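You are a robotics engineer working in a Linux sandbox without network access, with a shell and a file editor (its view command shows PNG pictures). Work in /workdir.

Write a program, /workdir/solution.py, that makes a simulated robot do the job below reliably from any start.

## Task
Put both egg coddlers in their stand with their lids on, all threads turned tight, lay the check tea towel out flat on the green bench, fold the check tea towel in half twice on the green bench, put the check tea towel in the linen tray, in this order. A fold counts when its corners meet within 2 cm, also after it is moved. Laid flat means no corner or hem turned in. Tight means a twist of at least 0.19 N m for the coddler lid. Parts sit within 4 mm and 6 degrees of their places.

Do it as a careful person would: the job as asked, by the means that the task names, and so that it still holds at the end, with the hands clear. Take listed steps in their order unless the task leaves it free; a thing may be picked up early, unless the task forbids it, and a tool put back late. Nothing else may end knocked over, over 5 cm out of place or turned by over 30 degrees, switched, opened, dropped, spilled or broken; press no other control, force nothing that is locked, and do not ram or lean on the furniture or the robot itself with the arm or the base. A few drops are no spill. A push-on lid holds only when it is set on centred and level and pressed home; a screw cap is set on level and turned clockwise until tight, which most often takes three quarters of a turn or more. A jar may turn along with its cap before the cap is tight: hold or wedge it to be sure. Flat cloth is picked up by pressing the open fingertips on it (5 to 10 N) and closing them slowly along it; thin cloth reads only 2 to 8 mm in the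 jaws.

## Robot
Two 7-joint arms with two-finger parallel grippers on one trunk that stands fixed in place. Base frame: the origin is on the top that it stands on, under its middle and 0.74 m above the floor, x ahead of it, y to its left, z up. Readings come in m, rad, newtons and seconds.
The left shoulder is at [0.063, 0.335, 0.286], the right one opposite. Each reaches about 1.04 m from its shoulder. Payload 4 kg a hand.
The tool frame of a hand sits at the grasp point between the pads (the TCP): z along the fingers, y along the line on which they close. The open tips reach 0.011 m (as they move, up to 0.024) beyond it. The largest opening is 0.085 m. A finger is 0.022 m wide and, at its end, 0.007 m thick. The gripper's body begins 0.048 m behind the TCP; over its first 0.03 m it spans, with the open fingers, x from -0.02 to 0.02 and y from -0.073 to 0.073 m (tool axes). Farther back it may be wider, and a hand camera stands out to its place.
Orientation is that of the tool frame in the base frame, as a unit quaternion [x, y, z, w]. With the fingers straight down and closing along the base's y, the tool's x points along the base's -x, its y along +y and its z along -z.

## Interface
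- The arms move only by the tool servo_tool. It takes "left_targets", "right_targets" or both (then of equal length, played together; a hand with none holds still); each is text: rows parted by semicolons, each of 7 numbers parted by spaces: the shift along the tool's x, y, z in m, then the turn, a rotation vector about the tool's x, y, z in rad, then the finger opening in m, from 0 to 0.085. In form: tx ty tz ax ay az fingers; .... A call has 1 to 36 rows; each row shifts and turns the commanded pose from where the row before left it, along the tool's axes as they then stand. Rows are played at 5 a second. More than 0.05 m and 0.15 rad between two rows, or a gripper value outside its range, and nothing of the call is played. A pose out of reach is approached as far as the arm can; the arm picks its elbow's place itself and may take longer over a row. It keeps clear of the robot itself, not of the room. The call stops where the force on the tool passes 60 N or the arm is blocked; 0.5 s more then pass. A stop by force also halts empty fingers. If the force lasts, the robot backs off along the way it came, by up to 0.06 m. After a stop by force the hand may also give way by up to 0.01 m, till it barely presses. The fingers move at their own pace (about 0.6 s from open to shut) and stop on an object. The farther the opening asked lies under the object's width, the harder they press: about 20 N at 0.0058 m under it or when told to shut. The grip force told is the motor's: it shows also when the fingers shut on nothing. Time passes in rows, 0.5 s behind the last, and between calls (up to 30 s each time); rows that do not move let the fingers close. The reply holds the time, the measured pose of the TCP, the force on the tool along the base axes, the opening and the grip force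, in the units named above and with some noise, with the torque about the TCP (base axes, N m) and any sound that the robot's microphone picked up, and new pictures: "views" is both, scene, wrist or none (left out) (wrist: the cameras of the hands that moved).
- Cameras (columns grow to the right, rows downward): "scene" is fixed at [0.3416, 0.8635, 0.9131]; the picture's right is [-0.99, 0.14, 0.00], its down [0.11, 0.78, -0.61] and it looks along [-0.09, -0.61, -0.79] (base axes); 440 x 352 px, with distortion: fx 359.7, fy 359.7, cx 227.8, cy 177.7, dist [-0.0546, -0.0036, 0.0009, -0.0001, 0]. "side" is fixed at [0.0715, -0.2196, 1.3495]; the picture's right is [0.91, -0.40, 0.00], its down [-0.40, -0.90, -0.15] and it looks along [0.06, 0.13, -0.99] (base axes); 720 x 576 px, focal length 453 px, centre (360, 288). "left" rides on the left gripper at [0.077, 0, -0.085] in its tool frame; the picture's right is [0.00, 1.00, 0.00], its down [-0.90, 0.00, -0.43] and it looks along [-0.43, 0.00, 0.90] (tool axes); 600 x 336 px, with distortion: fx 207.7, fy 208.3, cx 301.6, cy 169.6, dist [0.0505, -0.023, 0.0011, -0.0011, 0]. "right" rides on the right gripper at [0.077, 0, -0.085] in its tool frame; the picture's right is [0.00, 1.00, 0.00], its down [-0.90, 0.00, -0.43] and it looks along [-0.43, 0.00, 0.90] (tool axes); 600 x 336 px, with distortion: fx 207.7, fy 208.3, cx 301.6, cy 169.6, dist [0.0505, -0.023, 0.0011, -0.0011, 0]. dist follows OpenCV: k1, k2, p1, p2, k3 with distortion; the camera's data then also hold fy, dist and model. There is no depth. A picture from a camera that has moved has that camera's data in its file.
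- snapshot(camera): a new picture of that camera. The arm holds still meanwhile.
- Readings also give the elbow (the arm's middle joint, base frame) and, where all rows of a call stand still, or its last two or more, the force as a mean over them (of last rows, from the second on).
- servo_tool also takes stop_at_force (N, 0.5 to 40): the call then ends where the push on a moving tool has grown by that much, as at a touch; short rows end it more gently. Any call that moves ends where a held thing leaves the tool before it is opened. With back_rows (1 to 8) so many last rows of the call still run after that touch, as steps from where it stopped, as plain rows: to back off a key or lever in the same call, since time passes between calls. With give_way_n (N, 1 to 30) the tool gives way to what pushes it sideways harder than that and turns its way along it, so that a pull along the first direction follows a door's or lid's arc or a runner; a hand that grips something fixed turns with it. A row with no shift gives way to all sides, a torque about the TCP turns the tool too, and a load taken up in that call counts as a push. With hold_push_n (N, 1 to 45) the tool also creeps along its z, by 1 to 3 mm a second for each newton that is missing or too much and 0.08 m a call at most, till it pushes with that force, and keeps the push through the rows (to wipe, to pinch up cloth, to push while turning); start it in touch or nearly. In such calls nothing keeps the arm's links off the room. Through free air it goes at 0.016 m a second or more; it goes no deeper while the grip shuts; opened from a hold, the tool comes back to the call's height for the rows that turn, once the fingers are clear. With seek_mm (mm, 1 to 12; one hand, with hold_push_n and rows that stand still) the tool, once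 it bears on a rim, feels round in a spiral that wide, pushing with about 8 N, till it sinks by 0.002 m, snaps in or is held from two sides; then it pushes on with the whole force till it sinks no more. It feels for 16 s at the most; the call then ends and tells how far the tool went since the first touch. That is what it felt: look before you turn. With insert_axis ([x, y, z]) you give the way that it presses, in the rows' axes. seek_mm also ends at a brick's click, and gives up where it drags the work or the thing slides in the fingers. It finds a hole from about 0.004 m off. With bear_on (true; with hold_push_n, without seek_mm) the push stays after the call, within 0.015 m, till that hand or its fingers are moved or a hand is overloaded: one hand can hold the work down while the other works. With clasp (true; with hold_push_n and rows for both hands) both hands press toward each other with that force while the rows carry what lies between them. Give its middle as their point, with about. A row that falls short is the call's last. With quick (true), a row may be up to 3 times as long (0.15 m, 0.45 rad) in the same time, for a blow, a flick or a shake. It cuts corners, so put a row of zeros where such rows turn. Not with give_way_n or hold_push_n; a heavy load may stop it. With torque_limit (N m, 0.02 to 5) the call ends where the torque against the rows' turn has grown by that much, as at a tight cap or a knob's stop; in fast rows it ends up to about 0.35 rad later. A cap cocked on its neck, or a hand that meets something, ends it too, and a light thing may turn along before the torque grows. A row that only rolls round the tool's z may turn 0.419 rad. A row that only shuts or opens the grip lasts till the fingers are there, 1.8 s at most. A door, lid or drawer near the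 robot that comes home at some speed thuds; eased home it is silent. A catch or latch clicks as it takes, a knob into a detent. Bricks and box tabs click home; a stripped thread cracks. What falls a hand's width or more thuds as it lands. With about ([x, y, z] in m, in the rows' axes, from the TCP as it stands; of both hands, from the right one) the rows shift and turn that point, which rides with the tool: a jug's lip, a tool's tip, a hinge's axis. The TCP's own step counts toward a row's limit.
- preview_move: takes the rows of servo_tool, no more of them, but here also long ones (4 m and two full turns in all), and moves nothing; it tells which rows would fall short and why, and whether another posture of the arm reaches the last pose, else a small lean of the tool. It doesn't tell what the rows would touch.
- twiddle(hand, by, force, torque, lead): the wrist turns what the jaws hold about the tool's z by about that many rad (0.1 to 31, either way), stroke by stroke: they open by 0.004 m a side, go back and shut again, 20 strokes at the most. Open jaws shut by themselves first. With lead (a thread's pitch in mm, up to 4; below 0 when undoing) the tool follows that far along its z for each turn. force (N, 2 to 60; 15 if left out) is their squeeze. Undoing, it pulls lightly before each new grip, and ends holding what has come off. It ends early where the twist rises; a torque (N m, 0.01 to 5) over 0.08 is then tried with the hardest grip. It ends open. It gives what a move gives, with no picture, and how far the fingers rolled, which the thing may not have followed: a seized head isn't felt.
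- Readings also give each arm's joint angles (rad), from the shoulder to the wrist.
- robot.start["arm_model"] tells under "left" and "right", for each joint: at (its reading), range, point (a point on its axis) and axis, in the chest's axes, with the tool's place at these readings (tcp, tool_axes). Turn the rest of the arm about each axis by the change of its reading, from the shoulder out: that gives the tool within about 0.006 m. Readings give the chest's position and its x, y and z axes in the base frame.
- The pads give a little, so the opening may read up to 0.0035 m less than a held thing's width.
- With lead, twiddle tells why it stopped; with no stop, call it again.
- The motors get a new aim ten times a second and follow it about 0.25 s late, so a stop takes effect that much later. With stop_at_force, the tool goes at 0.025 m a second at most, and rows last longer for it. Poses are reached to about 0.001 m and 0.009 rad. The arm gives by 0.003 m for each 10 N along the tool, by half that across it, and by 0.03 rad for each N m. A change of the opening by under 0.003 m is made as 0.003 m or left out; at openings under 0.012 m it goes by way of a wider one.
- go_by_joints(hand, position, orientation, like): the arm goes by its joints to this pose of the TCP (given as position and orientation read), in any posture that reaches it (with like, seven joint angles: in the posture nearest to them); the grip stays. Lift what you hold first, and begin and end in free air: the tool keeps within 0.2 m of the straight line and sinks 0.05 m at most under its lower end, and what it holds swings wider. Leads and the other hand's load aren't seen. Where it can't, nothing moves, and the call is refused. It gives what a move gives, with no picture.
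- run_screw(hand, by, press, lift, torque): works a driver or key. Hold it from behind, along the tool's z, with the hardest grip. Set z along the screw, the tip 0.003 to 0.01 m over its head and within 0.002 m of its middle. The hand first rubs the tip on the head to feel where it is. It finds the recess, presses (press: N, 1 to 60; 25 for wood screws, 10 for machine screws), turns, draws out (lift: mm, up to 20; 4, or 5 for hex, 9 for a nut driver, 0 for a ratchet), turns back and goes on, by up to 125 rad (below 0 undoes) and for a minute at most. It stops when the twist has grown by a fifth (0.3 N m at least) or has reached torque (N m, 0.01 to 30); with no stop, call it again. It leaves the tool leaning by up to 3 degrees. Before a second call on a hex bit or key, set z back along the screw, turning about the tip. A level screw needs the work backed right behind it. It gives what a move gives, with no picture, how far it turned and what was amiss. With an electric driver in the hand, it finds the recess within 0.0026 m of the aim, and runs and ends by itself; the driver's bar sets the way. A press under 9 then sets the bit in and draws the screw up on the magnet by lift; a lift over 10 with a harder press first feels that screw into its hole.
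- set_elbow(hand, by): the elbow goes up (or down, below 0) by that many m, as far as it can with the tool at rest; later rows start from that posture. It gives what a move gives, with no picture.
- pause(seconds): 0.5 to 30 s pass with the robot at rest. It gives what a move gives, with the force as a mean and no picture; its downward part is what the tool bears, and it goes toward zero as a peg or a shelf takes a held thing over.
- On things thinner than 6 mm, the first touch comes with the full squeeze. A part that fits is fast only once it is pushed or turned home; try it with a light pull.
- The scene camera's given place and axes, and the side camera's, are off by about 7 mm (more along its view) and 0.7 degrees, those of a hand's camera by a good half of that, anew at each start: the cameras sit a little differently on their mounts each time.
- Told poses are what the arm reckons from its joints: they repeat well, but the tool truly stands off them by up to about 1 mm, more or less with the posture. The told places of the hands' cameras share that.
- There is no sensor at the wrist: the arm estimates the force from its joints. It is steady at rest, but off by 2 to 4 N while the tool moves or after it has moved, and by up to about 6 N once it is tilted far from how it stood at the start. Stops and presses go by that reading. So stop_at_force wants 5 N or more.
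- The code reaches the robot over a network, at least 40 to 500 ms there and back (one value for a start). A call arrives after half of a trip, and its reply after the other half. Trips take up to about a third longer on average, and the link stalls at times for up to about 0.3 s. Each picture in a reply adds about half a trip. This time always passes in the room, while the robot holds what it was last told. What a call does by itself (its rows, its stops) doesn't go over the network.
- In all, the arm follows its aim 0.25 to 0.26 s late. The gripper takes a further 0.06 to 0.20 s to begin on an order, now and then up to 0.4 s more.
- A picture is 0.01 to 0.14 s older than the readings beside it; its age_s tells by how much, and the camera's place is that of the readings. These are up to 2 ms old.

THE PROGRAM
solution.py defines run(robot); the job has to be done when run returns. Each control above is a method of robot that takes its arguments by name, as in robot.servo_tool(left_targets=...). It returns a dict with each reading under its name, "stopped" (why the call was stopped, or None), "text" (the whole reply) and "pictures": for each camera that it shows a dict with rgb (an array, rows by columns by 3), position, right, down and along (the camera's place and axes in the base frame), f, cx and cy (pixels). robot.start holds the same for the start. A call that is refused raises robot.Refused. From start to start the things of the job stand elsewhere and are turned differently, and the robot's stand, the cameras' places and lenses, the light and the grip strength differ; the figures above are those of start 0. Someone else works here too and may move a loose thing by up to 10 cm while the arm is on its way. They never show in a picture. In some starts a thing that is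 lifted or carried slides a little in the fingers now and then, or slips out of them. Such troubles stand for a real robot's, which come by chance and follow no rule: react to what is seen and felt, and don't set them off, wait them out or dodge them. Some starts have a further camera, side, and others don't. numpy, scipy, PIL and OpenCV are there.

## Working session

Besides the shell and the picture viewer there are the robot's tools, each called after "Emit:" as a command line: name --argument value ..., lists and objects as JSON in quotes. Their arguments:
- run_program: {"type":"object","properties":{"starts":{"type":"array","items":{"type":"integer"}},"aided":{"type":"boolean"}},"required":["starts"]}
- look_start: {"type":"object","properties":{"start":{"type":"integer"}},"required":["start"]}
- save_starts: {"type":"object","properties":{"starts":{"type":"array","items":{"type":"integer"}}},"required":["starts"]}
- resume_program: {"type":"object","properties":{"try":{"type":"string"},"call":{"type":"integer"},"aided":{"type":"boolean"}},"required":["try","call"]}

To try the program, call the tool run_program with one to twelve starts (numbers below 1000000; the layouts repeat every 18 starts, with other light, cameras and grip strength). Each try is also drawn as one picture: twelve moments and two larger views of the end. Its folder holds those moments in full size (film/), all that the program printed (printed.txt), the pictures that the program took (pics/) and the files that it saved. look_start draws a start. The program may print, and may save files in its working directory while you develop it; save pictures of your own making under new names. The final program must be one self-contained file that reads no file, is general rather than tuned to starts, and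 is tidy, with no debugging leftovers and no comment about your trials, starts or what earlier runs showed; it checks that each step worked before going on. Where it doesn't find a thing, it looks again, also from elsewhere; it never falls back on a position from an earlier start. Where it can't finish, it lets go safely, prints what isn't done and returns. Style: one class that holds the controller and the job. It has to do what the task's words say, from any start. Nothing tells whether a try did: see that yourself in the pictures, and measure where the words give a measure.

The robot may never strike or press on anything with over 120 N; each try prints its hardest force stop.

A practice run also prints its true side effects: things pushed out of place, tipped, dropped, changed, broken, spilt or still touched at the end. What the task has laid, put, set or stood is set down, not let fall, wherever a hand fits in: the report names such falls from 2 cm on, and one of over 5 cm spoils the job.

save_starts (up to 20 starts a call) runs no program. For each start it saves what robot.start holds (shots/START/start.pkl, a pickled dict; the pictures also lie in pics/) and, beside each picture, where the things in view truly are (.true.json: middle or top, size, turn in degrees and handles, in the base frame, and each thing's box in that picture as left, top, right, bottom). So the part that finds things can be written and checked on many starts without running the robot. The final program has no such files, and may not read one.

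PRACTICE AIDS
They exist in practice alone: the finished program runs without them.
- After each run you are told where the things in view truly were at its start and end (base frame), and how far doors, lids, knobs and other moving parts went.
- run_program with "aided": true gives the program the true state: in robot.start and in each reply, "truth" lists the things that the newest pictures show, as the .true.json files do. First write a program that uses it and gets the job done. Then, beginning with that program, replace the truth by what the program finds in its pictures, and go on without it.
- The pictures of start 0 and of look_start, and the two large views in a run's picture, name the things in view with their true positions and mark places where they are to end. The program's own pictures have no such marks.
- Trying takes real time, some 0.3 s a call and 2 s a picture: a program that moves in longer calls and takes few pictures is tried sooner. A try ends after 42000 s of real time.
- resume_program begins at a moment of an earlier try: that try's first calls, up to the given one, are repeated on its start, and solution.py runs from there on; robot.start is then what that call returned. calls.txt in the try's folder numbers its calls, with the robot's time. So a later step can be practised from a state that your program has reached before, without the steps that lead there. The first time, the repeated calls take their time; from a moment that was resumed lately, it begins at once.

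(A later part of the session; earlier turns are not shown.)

```bash
cd /workdir; python3 dev/v1.py 030 18 21 24 28; ls runs/030_start18 | head -50
```

```text
calls.txt
film
film.png
log.txt
look001.pkl
look002.pkl
look003.pkl
look004.pkl
look005.pkl
look006.pkl
look007.pkl
look008.pkl
look009.pkl
look010.pkl
look011.pkl
look012.pkl
look013.pkl
look014.pkl
look015.pkl
look016.pkl
look017.pkl
look018.pkl
look019.pkl
look020.pkl
look021.pkl
look022.pkl
look023.pkl
look024.pkl
look025.pkl
look026.pkl
look027.pkl
look028.pkl
look029.pkl
look030.pkl
look031.pkl
look032.pkl
look033.pkl
look034.pkl
look035.pkl
look036.pkl
look037.pkl
look038.pkl
look039.pkl
look040.pkl
look041.pkl
look042.pkl
look043.pkl
look044.pkl
look045.pkl
look046.pkl
```

View /workdir/view/a.png

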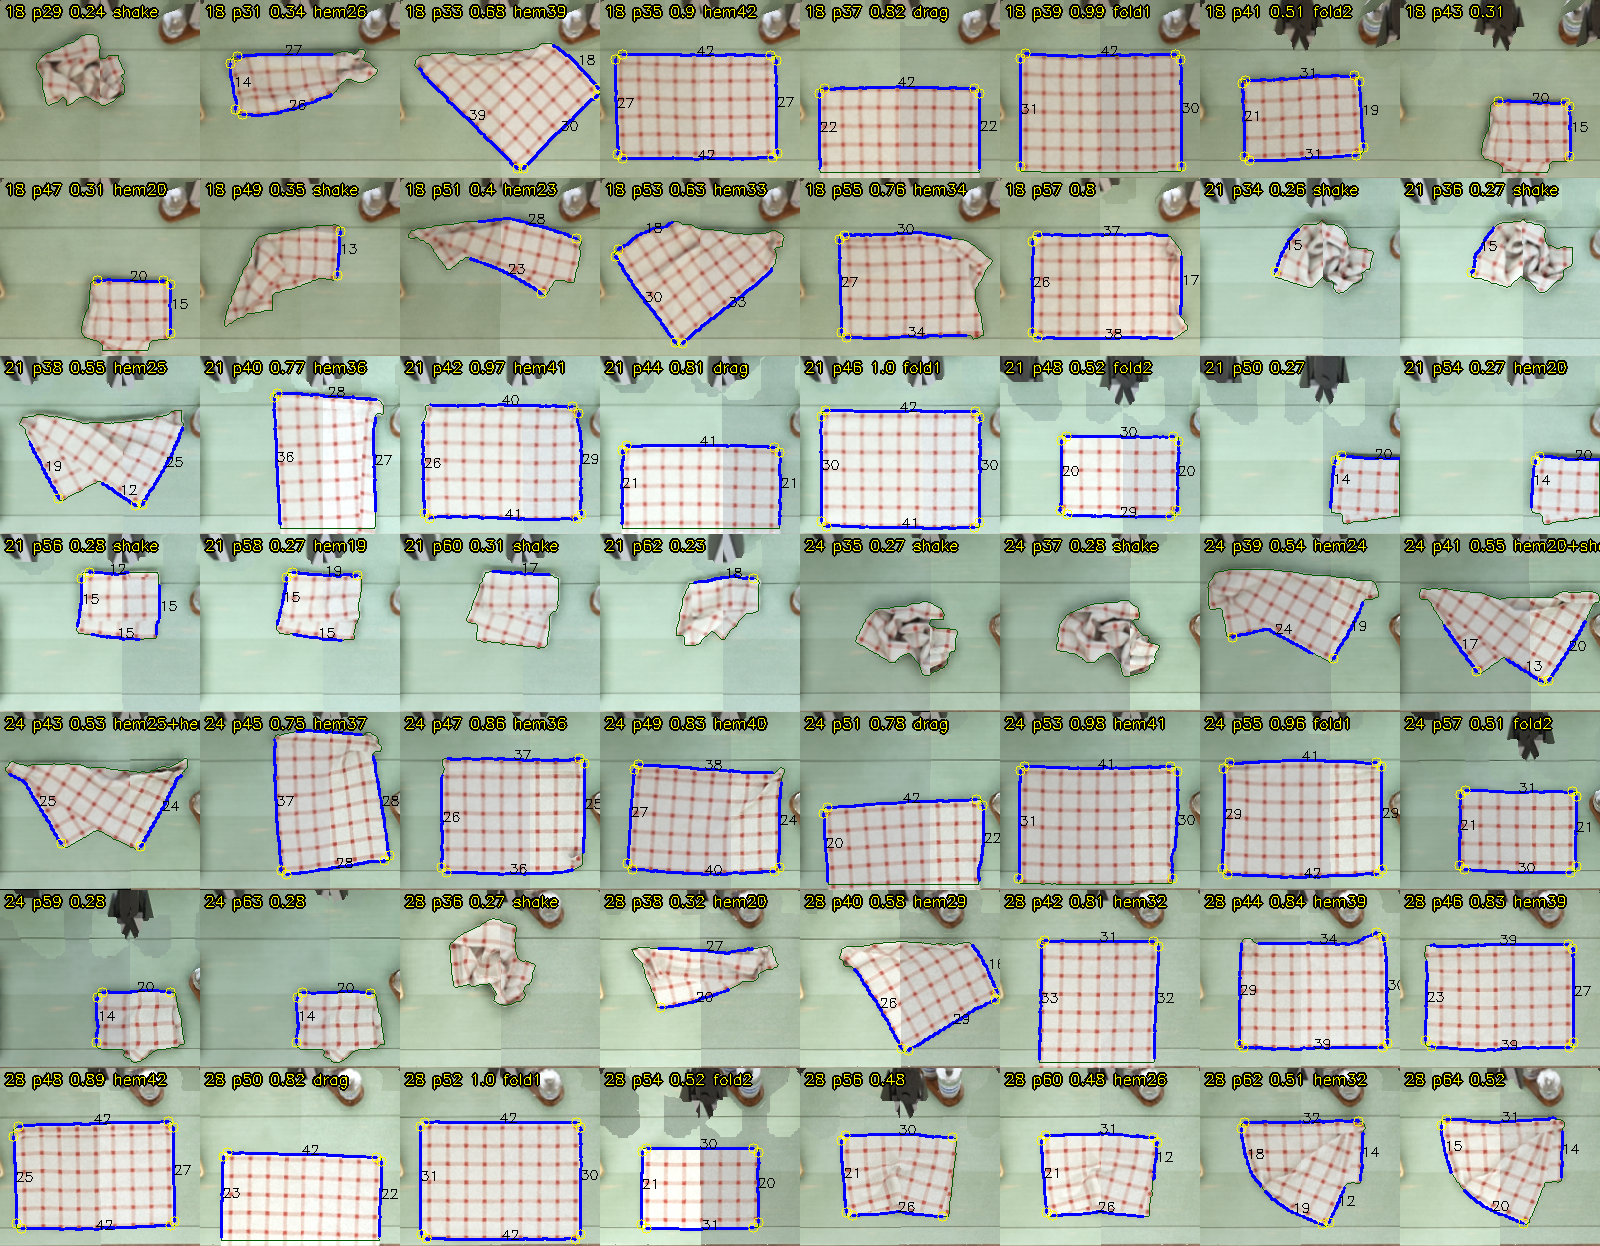

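```bash
cd /workdir; python3 dev/v1.py 030 31 32 34 35; cp view/a.png view/b.png; python3 dev/v1.py 030 37 45 51
```

```text
(no output)
```

View /workdir/view/b.png

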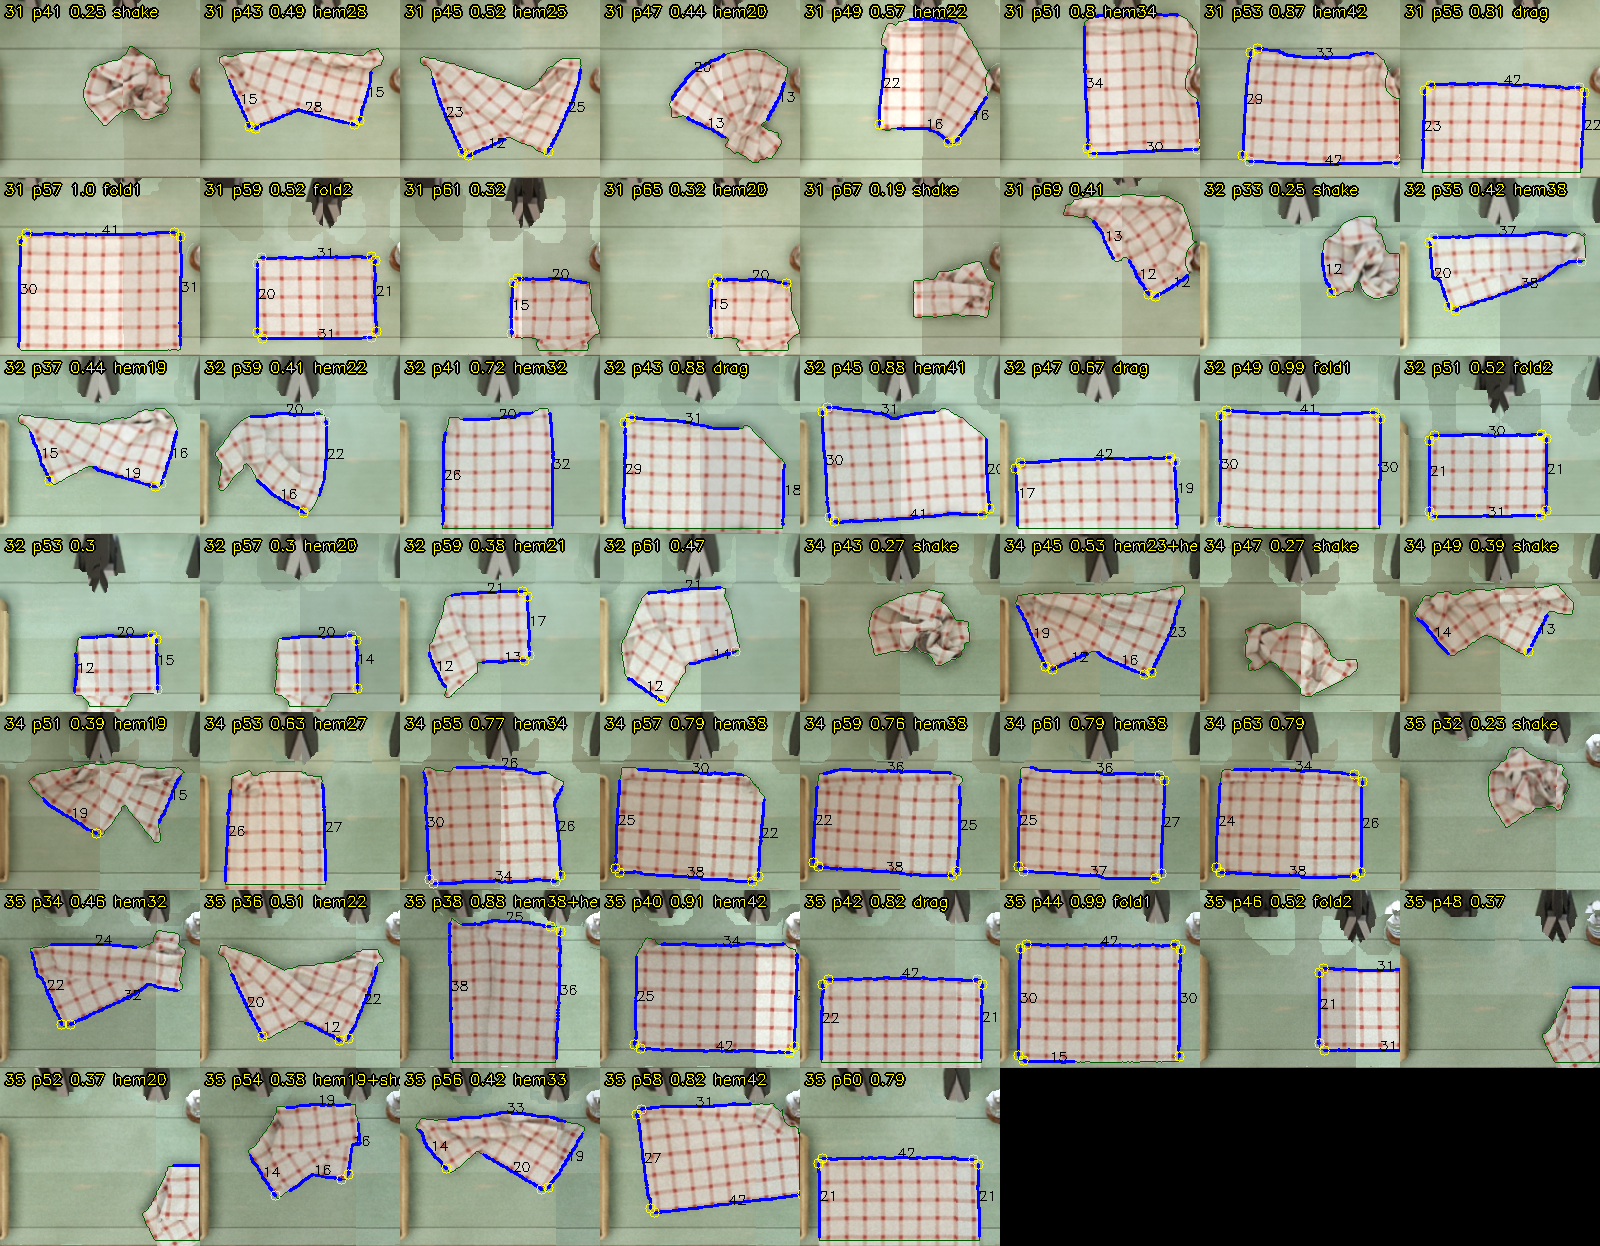

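View /workdir/view/a.png

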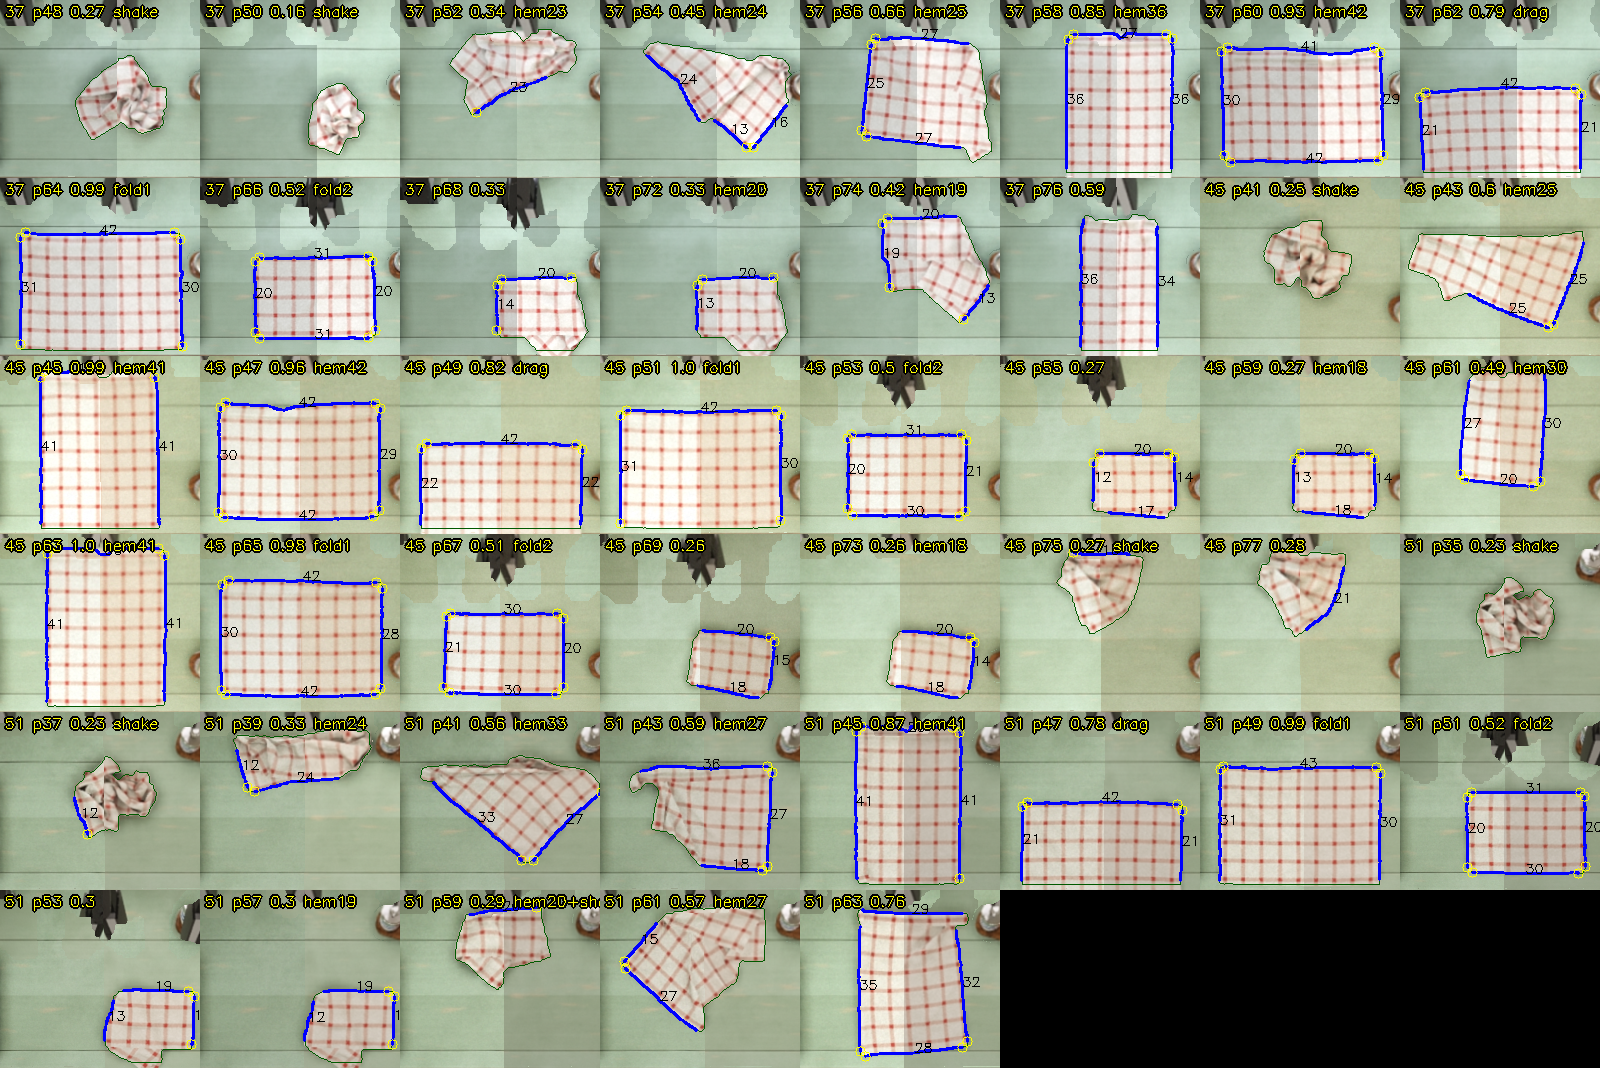

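```bash
cd /workdir; for s in 18 21 24 28 45; do echo "== $s"; grep -B3 -A9 "ACT fold2" runs/030_start$s/log.txt | cut -c1-230; done
```

```text
== 18
[246] 506s laid [ 0.338  0.139  0.031 -1.568  0.001  0.001] 0.0023 F[ 1. -3. -0.] [ 0.337 -0.141  0.031  1.572 -0.001 -0.004] 0.0023 F[ 2. -1.  2.]
[251] 512s VIEW pics 41 [[513,173,1],[530,-145,2],[536,-148,1],[522,168,1]] open 0.51 top 0.016
   sides [0.0046 0.008  0.0032 0.0029] stray 0.0080
  ACT fold2
   room [-0.0328 -0.0461 -0.0328  0.0239] twist [9.2274 5.6779 9.4598 5.9103]
   unwind left
   unwind right
[257] 537s pressed [ 0.516  0.004  0.027  0.044  0.022 -0.002] 0.0028 F[-2.  3. 28.] [0.334 0.003 0.026 0.046 0.016 0.01 ] 0.0037 F[ 1.  4. 29.]
[259] 542s hang [0.424 0.169 0.208 1.568 0.006 0.003] 0.0023 F[-1.  0. -2.] [ 0.423 -0.009  0.208  1.572  0.001  0.004] 0.0032 F[-2.  3.  1.]
[262] 550s laid [ 0.396  0.169  0.031  1.571 -0.004  0.001] 0.0023 F[ 1. -2.  0.] [ 0.397 -0.01   0.036  1.571  0.006 -0.011] 0.0032 F[ 3.  0. 11.]
[267] 558s VIEW pics 43 [[617,10,-2],[586,121,1],[536,187,1],[530,180,1]] open 0.31 top 0.027
   sides [-0.0266 -0.0796 -0.0335 -0.0944] stray 0.0317
   sides [0.0324 0.0184 0.0255 0.0036] stray 0.0317
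== 21
[295] 615s laid [ 0.29   0.071  0.031 -1.574 -0.006 -0.   ] 0.0024 F[-1.  1.  1.] [ 0.289 -0.204  0.031 -1.568 -0.001 -0.004] 0.0024 F[ 1. -1.  2.]
[300] 622s VIEW pics 48 [[482,86,18],[485,-225,2],[479,-231,1],[487,87,1]] open 0.52 top 0.018
   sides [-0.0012  0.0008  0.0016  0.0034] stray 0.0083
  ACT fold2
   room [-0.0715 -0.0715 -0.0498  0.0207] twist [ 8.7961 10.0027  5.939   7.1456]
[303] 632s pressed [ 0.295 -0.066  0.026 -0.014  0.016 -0.01 ] 0.0032 F[ 2.  2. 28.] [ 0.472 -0.063  0.027 -0.014  0.012  0.016] 0.0083 F[-1. -3. 28.]
[305] 638s hang [ 0.376  0.168  0.208 -1.569  0.003 -0.   ] 0.0032 F[-1.  1.  1.] [ 0.375 -0.008  0.208 -1.571  0.003 -0.003] 0.0024 F[ 0. -2.  1.]
[309] 648s laid [ 0.348  0.168  0.031 -1.569  0.001  0.001] 0.0032 F[-1.  1.  4.] [ 0.348 -0.006  0.037 -1.572 -0.004 -0.001] 0.0024 F[-1.  0. 13.]
[314] 657s VIEW pics 50 [[473,-35,18],[477,-25,1],[508,-5,1],[477,-35,1]] open 0.27 top 0.019
   sides [-0.0327 -0.0794 -0.0622 -0.0927] stray 0.0312
   sides [ 0.0263  0.0186 -0.0032  0.0053] stray 0.0312
[317] 659s VIEW pics 52 [[473,-35,18],[477,-25,1],[508,-5,1],[477,-35,1]] open 0.27 top 0.019
   tray [ 0.3724 -0.5008] 0.0 tray [-4.6  3.2] (0.59) 0.0
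== 24
[348] 809s laid [ 0.342  0.043  0.032 -1.576  0.004 -0.001] 0.0024 F[-1.  0. -0.] [ 0.341 -0.226  0.036 -1.568  0.004  0.001] 0.0024 F[-0.  1. 10.]
[353] 818s VIEW pics 57 [[536,65,2],[531,-250,3],[528,-253,1],[537,62,1]] open 0.51 top 0.014
   sides [ 0.0009 -0.0004  0.0041  0.0017] stray 0.0061
  ACT fold2
   room [-0.0368 -0.0368 -0.0475  0.0229] twist [9.2512 9.5445 5.9574 6.2508]
[356] 839s pressed [ 0.345 -0.09   0.026 -0.014  0.01  -0.014] 0.0044 F[ 1.  3. 27.] [ 0.524 -0.088  0.026 -0.01   0.012  0.004] 0.0024 F[ 1. -3. 27.]
[358] 845s hang [ 0.428  0.048  0.208 -1.568  0.003 -0.006] 0.0035 F[-0. -1. -0.] [ 0.427 -0.13   0.209 -1.574  0.006 -0.003] 0.0024 F[ 3. -0.  0.]
[360] 851s laid [ 0.402  0.048  0.035 -1.574  0.004  0.01 ] 0.0035 F[ 0. -1.  7.] [ 0.4   -0.127  0.032 -1.571 -0.007  0.004] 0.0024 F[3. 2. 4.]
[365] 859s VIEW pics 59 [[533,-151,1],[518,-99,14],[554,-80,1],[567,-23,1]] open 0.28 top 0.033
   sides [-0.0267 -0.0902 -0.0446 -0.0864] stray 0.0342
   sides [0.0323 0.0078 0.0144 0.0116] stray 0.0342
[368] 861s VIEW pics 61 [[533,-151,1],[518,-99,14],[554,-80,1],[567,-23,1]] open 0.28 top 0.033
   tray [ 0.4259 -0.5221] 0.1 tray [0.9 1.9] (0.43) 0.0
== 28
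[341] 739s laid [ 0.342  0.137  0.032 -1.576  0.006  0.   ] 0.0023 F[-0. -0. -1.] [ 0.341 -0.139  0.032  1.572 -0.001 -0.001] 0.0023 F[-1.  3.  1.]
[346] 747s VIEW pics 54 [[537,-162,6],[537,155,5],[536,157,1],[535,-161,1]] open 0.52 top 0.01
   sides [0.0048 0.0024 0.0016 0.0003] stray 0.0058
  ACT fold2
   room [-0.0336 -0.0468 -0.0336  0.0236] twist [9.2841 5.7412 9.4614 5.9184]
   unwind left
   unwind right
PRINT Trying again: the robot refused servo_tool: the controller broke the call off; the robot may have moved.
[359] 833s VIEW pics 56 [[503,-139,4],[505,108,5],[510,130,2],[505,-149,1]] open 0.48 top 0.033
   sides [ 0.0018 -0.0348  0.0001  0.006 ] stray 0.0100
   sides [0.0608 0.0632 0.0591 0.104 ] stray 0.0100
[362] 835s VIEW pics 58 [[503,-139,4],[505,108,5],[510,130,2],[505,-149,1]] open 0.48 top 0.033
   tray [ 0.3018 -0.4036] 20.3 tray [0.8 1.4] (0.64) 20.0
== 45
[312] 619s laid [ 0.336  0.14   0.031 -1.569 -0.001 -0.001] 0.0024 F[-2.  2. -1.] [ 0.336 -0.139  0.031  1.565 -0.     0.003] 0.0027 F[-2. -0.  1.]
[317] 626s VIEW pics 53 [[527,160,1],[531,-156,1],[532,-156,3],[535,158,2]] open 0.5 top 0.012
   sides [0.0026 0.0034 0.0041 0.007 ] stray 0.0043
  ACT fold2
   room [-0.0334 -0.0467 -0.0334  0.0237] twist [9.266  5.7574 9.4779 5.9693]
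   unwind left
   unwind right
[323] 646s pressed [ 0.519 -0.008  0.026 -0.006  0.02  -0.014] 0.0104 F[-4.  2. 30.] [ 0.34   0.004  0.026 -0.01   0.006  0.014] 0.0032 F[ 1.  0. 28.]
[325] 652s hang [ 0.422  0.166  0.208  1.576 -0.    -0.003] 0.0044 F[-1. -1. -1.] [ 0.423 -0.012  0.207  1.574 -0.003  0.006] 0.0032 F[-1.  3. -1.]
[328] 660s laid [ 0.396  0.165  0.034  1.574 -0.001 -0.004] 0.0044 F[ 2. -2.  6.] [ 0.398 -0.012  0.037  1.574  0.006 -0.011] 0.0032 F[-1.  4. 11.]
[333] 673s VIEW pics 55 [[540,168,1],[520,186,2],[519,187,6],[522,183,1]] open 0.27 top 0.019
   sides [-0.0575 -0.0872 -0.0398 -0.0934] stray 0.0234
   sides [0.0015 0.0108 0.0192 0.0046] stray 0.0234
--
[391] 851s laid [ 0.337  0.135  0.031 -1.568 -0.001  0.004] 0.0027 F[-4. -1. -4.] [ 0.336 -0.136  0.031  1.568  0.    -0.003] 0.0024 F[-1. -0.  2.]
[396] 859s VIEW pics 67 [[530,155,1],[533,-161,1],[527,-167,3],[538,148,3]] open 0.51 top 0.012
   sides [-0.0005  0.0111  0.0055  0.0042] stray 0.0106
  ACT fold2
   room [-0.0331 -0.0475 -0.0331  0.0229] twist [9.2641 5.73   9.4887 5.9546]
[399] 874s pressed [ 0.521 -0.013  0.026 -0.006  0.024 -0.016] 0.0027 F[-5.  2. 28.] [ 0.342 -0.004  0.026 -0.006  0.018  0.016] 0.0032 F[ 1.  2. 27.]
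[401] 880s hang [ 0.424  0.165  0.208  1.565 -0.004  0.001] 0.0027 F[-1.  0. -1.] [ 0.423 -0.014  0.208  1.565  0.004  0.001] 0.0032 F[-2. -1. -1.]
[403] 886s laid [0.396 0.166 0.032 1.571 0.001 0.001] 0.0027 F[-2. -1.  0.] [ 0.397 -0.013  0.032  1.571 -0.003 -0.   ] 0.0032 F[-1.  1.  2.]
[408] 893s VIEW pics 69 [[549,149,1],[526,164,3],[535,168,3],[533,164,1]] open 0.26 top 0.028
   sides [-0.0662 -0.087  -0.0426 -0.0922] stray 0.0195
   sides [-0.0072  0.011   0.0164  0.0058] stray 0.0195
[411] 895s VIEW pics 71 [[549,149,1],[526,164,3],[535,168,3],[533,164,1]] open 0.26 top 0.028
   tray [ 0.4231 -0.3976] 0.2 tray [-3.9  1.4] (0.60) 0.0
```

```bash
cd /workdir; cat dev/rc.py dev/zz.py dev/mk.py dev/bz.sh dev/rep.sh; ls dev; cat dev/z5.py; sed -n 1,200p runs/029_start26/log.txt | cut -c1-230
```

```text
class Resumed(Towel):
    """base for resumed experiments; the start is told by the stand's place"""
    def __init__(s,robot):
        robot.start.setdefault('arm_model',MODEL); robot.start.setdefault('chest position',CHEST)
        DevJob.__init__(s,robot)
        for h in HANDS: s.grip[h]=0.0 if s.gap(h)<0.012 else min(round(s.gap(h),3),OPEN)
        s.call('snapshot',camera='scene'); s.know(); at=s.find('stand')[0]['at']
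        s.number=min(STATES,key=lambda n:min(norm(np.array(t['at'])-at) for t in STATES[n]['settled'] if t['kind']=='stand')); st=STATES[s.number]
        s.bench=st['bench']; s.lane=st['lane']; s.mount={h:np.array(m) for h,m in st['mount'].items()}; s.towel={'x':1}
        s.tray_home=dict(s.find('tray')[0]) if s.find('tray') else None
        log('start',s.number,s.state())
    def corners(s): return np.array(s.true('check tea towel')[0]['own_corners'])
    def scene(s,tag): Towel.scene(s,tag); log('   scene',tag,s.state())
    def tips(s,place,z,yaw,tilt=0,roll=0):
        p=np.array([place[0],place[1],z,yaw,tilt,roll],float); p[:3]-=TIP*tool_axes(p)[:,2]; return p
    def say(s,*a): log(*a); builtins.print(*a)
class Trial(Resumed):
    shots=0
    def jaws(s,tag,hands=('right',)):
        for h in hands:
            r=s.call('snapshot',camera=h); s.shots+=1
            cv2.imwrite('j%02d_%s.png'%(s.shots,tag),r['pictures'][h]['rgb'][120:290,215:385,::-1])
        s.note(tag); log('      ',s.state())
    def spread(s):
        c=s.corners(); return round(1000*norm(c[:,None]-c).max())
"""mk.py RUN_start... : writes dev/states.py with the state of these tries, for resumed experiments"""
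import pickle,sys,numpy as np
out={}
for d in sys.argv[1:]:
    st=pickle.load(open(f'/workdir/runs/{d}/state.pkl','rb')); n=int(d.split('start')[1])
    f=lambda v: v.tolist() if hasattr(v,'tolist') else {k:f(x) for k,x in v.items()} if isinstance(v,dict) else [f(x) for x in v] if isinstance(v,list) else v
    out[n]=f(st)
open('/workdir/dev/states.py','w').write('STATES=%r\n'%out)
#!/bin/bash
cd /workdir; ./build.sh dev/devbase.py dev/y1.py dev/model.py dev/states.py dev/rc.py dev/zz.py dev/$1.py && python3 -c "import ast;ast.parse(open('solution.py').read())"; date
#!/bin/bash
# rep.sh [grep pattern] : sheet of the newest run's jaw pictures, scene pictures and top views
cd /workdir; date; d=$(ls -d runs/*_start* | tail -1); grep -E "${1:-sides|Error|room|stopped}" $d/log.txt | cut -c1-200
python3 dev/top.py $(grep -o 'VIEW pics [0-9]*' $d/log.txt | awk -v d=$(basename $d) 'NR>1{print d":"$3":0.17"}') 2>&1 | tail -1
python3 - $d <<'P'
import sys,glob,cv2,numpy as np,os
d=sys.argv[1]; rows=[cv2.imread('view/a.png')]
def strip(fs,scale,crop=None):
    ims=[]
    for f in fs:
        im=cv2.imread(f); im=im[crop] if crop else im; im=cv2.resize(im,None,fx=scale,fy=scale,interpolation=cv2.INTER_CUBIC); cv2.putText(im,os.path.basename(f)[:-4],(2,12),0,0.4,(0,255,255),1); ims.append(im)
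    n=max(1,1600//ims[0].shape[1]) if ims else 1
    return [np.hstack(ims[i:i+n]) for i in range(0,len(ims),n)]
rows+=strip(sorted(glob.glob(d+'/j*.png')),1.17)+strip(sorted(glob.glob(d+'/sc*.png')),2,(slice(150,350),slice(110,310)))
W=max(r.shape[1] for r in rows); cv2.imwrite('view/b.png',np.vstack([cv2.copyMakeBorder(r,0,0,0,W-r.shape[1],0) for r in rows]))
P
base.py
bz.sh
cam.py
crop.py
data.py
devbase.py
e1.py
e2.py
e3.py
e4.py
e5.py
e6.py
e7.py
ed.py
fake.py
fit.py
kin0.py
layouts.py
mk.py
model.py
off.py
old40.txt
old40b.txt
rc.py
rep.sh
show.sh
states.py
t1.py
t4.py
t6.py
t7.py
t8.py
top.py
tops.py
v1.py
x1.py
x2.py
x3.py
x4.py
x5.py
x6.py
x7.py
x8.py
x9.py
xc.py
y1.py
y2.py
y3.py
z1.py
z2.py
z3.py
z4.py
z5.py
zz.py
class Experiment(Trial):
    push,rows=28,14
    def pinch(s,paths,inward=np.zeros(2),width=0.035,step=0.0):
        gaps=width*(1-np.clip(np.arange(-5,s.rows+2)/s.rows,0,1))
        rolls=np.minimum(step/(gaps+0.007),0.2); rows={}
        for hand,path in paths.items():
            rows[hand]=path[0]-stance(np.outer(gaps/2+TIP*rolls,inward)); rows[hand][:,5]=rolls*(leftward(heading(path[0,3]))@inward)
        s.press_along(rows,gaps,s.push,step/2); s.jaws('pinched',('left',))
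    def lay(s,st): s.jaws('hang',('left',)); Job.lay(s,st)
    def release(s): s.jaws('laid',('left',)); Job.release(s)
    def fold2(s,w):
        corners=s.outline()[0]
        ends=(corners[[0,1]]+corners[[3,2]])/2; along=unit(ends[1]-ends[0])
        places=ends+np.outer((0.016,-0.02),along)
        stations=s.over_edge(SHORT/2,norm(places[1]-places[0]),s.bench['front']-0.02-SHORT/2,0.03)
        for order in (-1,1):
            if paths:=s.plan_pair(places[::order],[leftward(along)]*2,stations):
                if s.hang(paths,(np.zeros(2),w)): s.lay(stations)
                return order
    def stow(s):
        c=s.outline()[0]
        tray=s.slide_tray(np.array([s.bench['front']-0.19,c[:,1].min()-TRAY[1]-0.03]),0)
        s.view(0.28)
        places,inward=s.side_grips(s.outline()[0][[3,0]],0.038)
        across=heading(wrap(2*tray['yaw'])/2+np.pi/2)
        pair=tray['at']+np.outer((1,-1),leftward(across))*norm(places[0]-places[1])/2
        stations=np.array([s.station(pair+aside*across,z) for aside,z in ((0.15,0.15),(0.135,0.135),(0.09,0.1),(0.03,0.06),(-0.03,0.035),(-0.055,0.025),(-0.055,0.014))])
        if paths:=s.plan_pair(places,[inward]*2,stations,(tray,),(0.05,0,0.13)):
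            if s.hang(paths,(inward,0.036+RUN_UP,0.005)): s.lay(stations)
    def main(s):
        s.view(0.28); order=s.fold2(0.05); s.view(0.28); s.measures(LONG/2,SHORT/2,0.012); s.say('fold2',order,s.spread(),s.state())
        s.push=20; s.rows=10
        s.stow(); s.view(0.28); s.say('stow',s.spread(),s.state())
start 26 [[517,-157,1],[517,159,1],[521,159,2],[519,-154,3]] open 0.51 top 0.009
[3] 235s VIEW pics 2 [[517,-157,1],[517,159,1],[521,159,2],[519,-154,3]] open 0.51 top 0.009
   room [-0.035  -0.0424 -0.035   0.0239] twist [9.1018 5.7985 9.5872 6.2839]
[6] 250s pressed [ 0.508 -0.002  0.026 -0.006  0.022 -0.016] 0.0068 F[-3. -1. 28.] [ 0.323  0.005  0.026 -0.008  0.004  0.006] 0.0068 F[-1. -4. 28.]
[7] 250s pinched [ 0.508 -0.002  0.026 -0.006  0.022 -0.016] 0.0068 F[-3. -1. 28.] [ 0.323  0.005  0.026 -0.008  0.004  0.006] 0.0068 F[-1. -4. 28.]
       [[518,-143,1],[528,136,1],[531,136,2],[520,-140,4]] open 0.46 top 0.021
[10] 255s hang [0.423 0.122 0.208 1.565 0.003 0.   ] 0.0032 F[1. 1. 0.] [ 0.423 -0.062  0.208  1.576  0.007  0.001] 0.0040 F[-2.  1.  1.]
       [[432,139,41],[415,138,41],[414,139,44],[434,140,48]] open 0.07 top 0.199
[11] 262s laid [ 0.396  0.121  0.032  1.571 -0.004 -0.004] 0.0032 F[-1. -0.  4.] [ 0.396 -0.061  0.032  1.574 -0.001 -0.001] 0.0044 F[-2. -1.  4.]
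[12] 262s laid [ 0.396  0.121  0.032  1.571 -0.004 -0.004] 0.0032 F[-1. -0.  4.] [ 0.396 -0.061  0.032  1.574 -0.001 -0.001] 0.0044 F[-2. -1.  4.]
       [[533,143,2],[525,145,3],[516,149,1],[534,142,5]] open 0.25 top 0.026
[17] 270s VIEW pics 4 [[536,143,2],[527,144,2],[518,148,1],[536,141,5]] open 0.26 top 0.026
   sides [0.0063 0.0076 0.0044 0.0013] stray 0.0083
fold2 -1 20 [[536,143,2],[527,144,2],[518,148,1],[536,141,5]] open 0.26 top 0.026
[20] 272s VIEW pics 6 [[536,143,2],[527,144,2],[518,148,1],[536,141,5]] open 0.26 top 0.026
   tray [ 0.4203 -0.4057] -0.0 tray [-2.7  0.3] (0.62) 0.0
[24] 282s tray [ 0.38   0.38   0.329 -0.002  0.142  0.   ] 0.0848 F[-1.  0.  1.] [ 0.42  -0.509  0.042 -0.002  0.    -0.002] 0.0068 F[-1.  0.  2.]
[30] 290s VIEW pics 8 [[536,143,2],[527,144,2],[518,148,1],[536,141,5]] open 0.26 top 0.026
   tray [ 0.3802 -0.2123] 0.5 tray [-3.8  0.7] (0.66) 0.0
[33] 292s VIEW pics 10 [[536,143,2],[527,144,2],[518,148,1],[536,141,5]] open 0.26 top 0.026
   room [-0.0567 -0.0567 -0.0504  0.0182] twist [10.7712  8.0168  7.8687  5.1143]
[36] 302s pressed [ 0.41   0.122  0.026 -1.571  0.011  0.204] 0.0088 F[-5.  2. 18.] [ 0.413 -0.049  0.025 -1.571 -0.007  0.203] 0.0048 F[-5. -2. 19.]
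[37] 302s pinched [ 0.41   0.122  0.026 -1.571  0.011  0.204] 0.0088 F[-5.  2. 18.] [ 0.413 -0.049  0.025 -1.571 -0.007  0.203] 0.0048 F[-5. -2. 19.]
       [[539,147,1],[530,148,2],[519,152,1],[539,145,4]] open 0.22 top 0.029
[40] 309s hang [ 0.291 -0.062  0.174  0.006 -0.002 -0.002] 0.0048 F[-1.  2.  2.] [ 0.466 -0.062  0.175  0.008 -0.004 -0.004] 0.0044 F[-2.  0.  2.]
       [[268,-50,25],[265,-63,25],[264,-65,25],[270,-48,27]] open 0.06 top 0.177
[41] 312s laid [ 0.294 -0.268  0.039  0.006  0.006  0.004] 0.0048 F[-1.  2.  1.] [ 0.469 -0.267  0.041  0.008  0.004  0.004] 0.0044 F[-2.  1.  6.]
[42] 312s laid [ 0.294 -0.268  0.039  0.006  0.006  0.004] 0.0048 F[-1.  2.  1.] [ 0.469 -0.267  0.041  0.008  0.004  0.004] 0.0044 F[-2.  1.  6.]
       [[273,-143,9],[270,-147,9],[266,-149,7],[275,-141,13]] open 0.22 top 0.042
[47] 320s VIEW pics 12 [[274,-143,9],[271,-147,8],[267,-149,7],[275,-141,13]] open 0.26 top 0.027
stow 13 [[274,-143,9],[271,-147,8],[267,-149,7],[275,-141,13]] open 0.26 top 0.027
```

```bash
cd /workdir; ls runs | tr '\n' ' ' | cut -c1-3000; echo; for s in 26 32; do echo == $s; grep -B2 -A14 "ACT fold2" runs/022_start$s/log.txt | cut -c1-230; done; cat runs/020_*/log.txt | cut -c1-230 | head -60
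```

```text
002_start0 003_start0 003_start1 004_start0 004_start1 004_start11 004_start12 004_start13 004_start15 004_start2 004_start4 004_start6 004_start7 004_start8 004_start9 005_start1 005_start12 005_start6 005_start9 006_start1 006_start12 006_start9 007_start0 007_start1 007_start12 008_start0 008_start1 008_start12 008_start9 009_start18 009_start20 009_start21 009_start22 009_start23 009_start24 009_start26 009_start28 009_start31 009_start32 009_start34 009_start35 010_start36 010_start37 010_start38 010_start39 010_start40 010_start42 010_start43 010_start45 010_start47 010_start48 010_start49 010_start51 011_start58 011_start61 011_start65 011_start66 011_start67 011_start69 012_start72 012_start73 012_start76 012_start80 012_start81 012_start82 012_start87 012_start90 013_start87 014_start87 015_start87 016_start87 017_start87 018_start87 019_start87 020_start87 021_start18 021_start20 021_start22 021_start23 021_start24 021_start26 021_start28 021_start31 021_start32 021_start34 021_start45 021_start51 022_start18 022_start20 022_start22 022_start23 022_start24 022_start26 022_start28 022_start31 022_start32 022_start34 022_start45 022_start51 023_start26 024_start18 025_start26 026_start26 027_start26 028_start26 029_start26 030_start18 030_start21 030_start23 030_start24 030_start28 030_start31 030_start32 030_start34 030_start35 030_start37 030_start45 030_start51 

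== 26
== 32
[1] 248s start [[139,-181,9],[139,110,1],[560,138,1],[555,-174,19]] sides [291 421 312 416] open 0.93 top 0.019 gaps 0.0853 0.0853
    room [0.0234 0.0234 0.0234 0.0234] twist [3.3329 2.5097 4.3525 3.5293]
  pinch fold1 {} 0.0045 0.0025 [array([ 0.3499,  0.1011,  0.0256, -1.5821,  0.0057]), array([ 0.3479, -0.1555,  0.0257,  1.5637,  0.0029])]
[7] 270s fold1_hang [[619,-186,29],[616,126,33],[611,142,51],[649,-165,34]] sides [312  24 309  36] open 0.1 top 0.245 gaps 0.0025 0.0025
[9] 275s fold1_down [[530,-193,1],[536,123,1],[529,137,1],[528,-177,17]] sides [316  15 314  22] open 0.49 top 0.024 gaps 0.0025 0.0025
[16] 285s fold1 [[530,-193,1],[537,123,1],[530,137,1],[528,-177,17]] sides [316  15 314  22] open 0.51 top 0.017 gaps 0.0853 0.0853
    room [-0.0072 -0.0072  0.0247  0.0247] twist [5.8974 5.6267 3.5155 3.2448]
  plow [(0.0067, array([ 0.5115, -0.0351,  0.0257, -1.571 ,  0.0113]), [1.1, 2.4, 13.8], [-0.06, -0.08, -0.09]), (0.0055, array([ 0.3598, -0.032 ,  0.0256, -1.5738, -0.0086]), [-3.4, -1.8, 14.3], [0.15, -0.12, 0.07])]
[21] 299s plowed [[531,-190,1],[541,117,4],[535,131,2],[530,-175,13]] sides [307  15 306  19] open 0.46 top 0.019 gaps 0.0067 0.0055
[23] 300s lifted [[531,-179,1],[539,113,6],[534,125,3],[531,-164,10]] sides [292  13 289  17] open 0.43 top 0.053 gaps 0.0067 0.0053
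[27] 308s hang [[657,66,71],[626,67,66],[614,60,62],[693,65,90]] sides [31 14 83 40] open 0.19 top 0.201 gaps 0.006 0.0047
[29] 312s down [[535,68,1],[485,62,1],[465,69,1],[522,67,11]] sides [50 21 57 16] open 0.3 top 0.027 gaps 0.006 0.0047
[36] 322s fold2 [[538,68,1],[485,63,1],[465,69,1],[525,66,12]] sides [53 20 61 17] open 0.3 top 0.026 gaps 0.0848 0.0853
  plow [(0.01, array([ 0.4067, -0.0292,  0.0273, -1.5696, -0.0071]), [-1.6, 0.0, 11.0], [-0.02, 0.32, -0.06])]
[44] 342s plowed [[553,71,1],[506,68,1],[486,73,1],[537,66,17]] sides [47 20 53 23] open 0.28 top 0.034 gaps 0.0848 0.01
[46] 343s lifted [[547,66,1],[508,68,1],[487,73,1],[528,61,20]] sides [39 21 46 27] open 0.25 top 0.063 gaps 0.0848 0.0035
[49] 351s pad_hang [[178,-246,1],[214,-247,1],[236,-292,1],[179,-215,6]] sides [36 50 95 31] open 0.13 top 0.117 gaps 0.0848 0.0032
[51] 354s pad_down [[214,-335,7],[237,-337,18],[284,-337,7],[186,-366,18]] sides [ 25  48 102  43] open 0.2 top 0.046 gaps 0.0848 0.0035
[56] 359s tray [[215,-333,7],[237,-337,18],[284,-336,7],[186,-365,17]] sides [ 24  48 102  44] open 0.22 top 0.04 gaps 0.0848 0.0848
```

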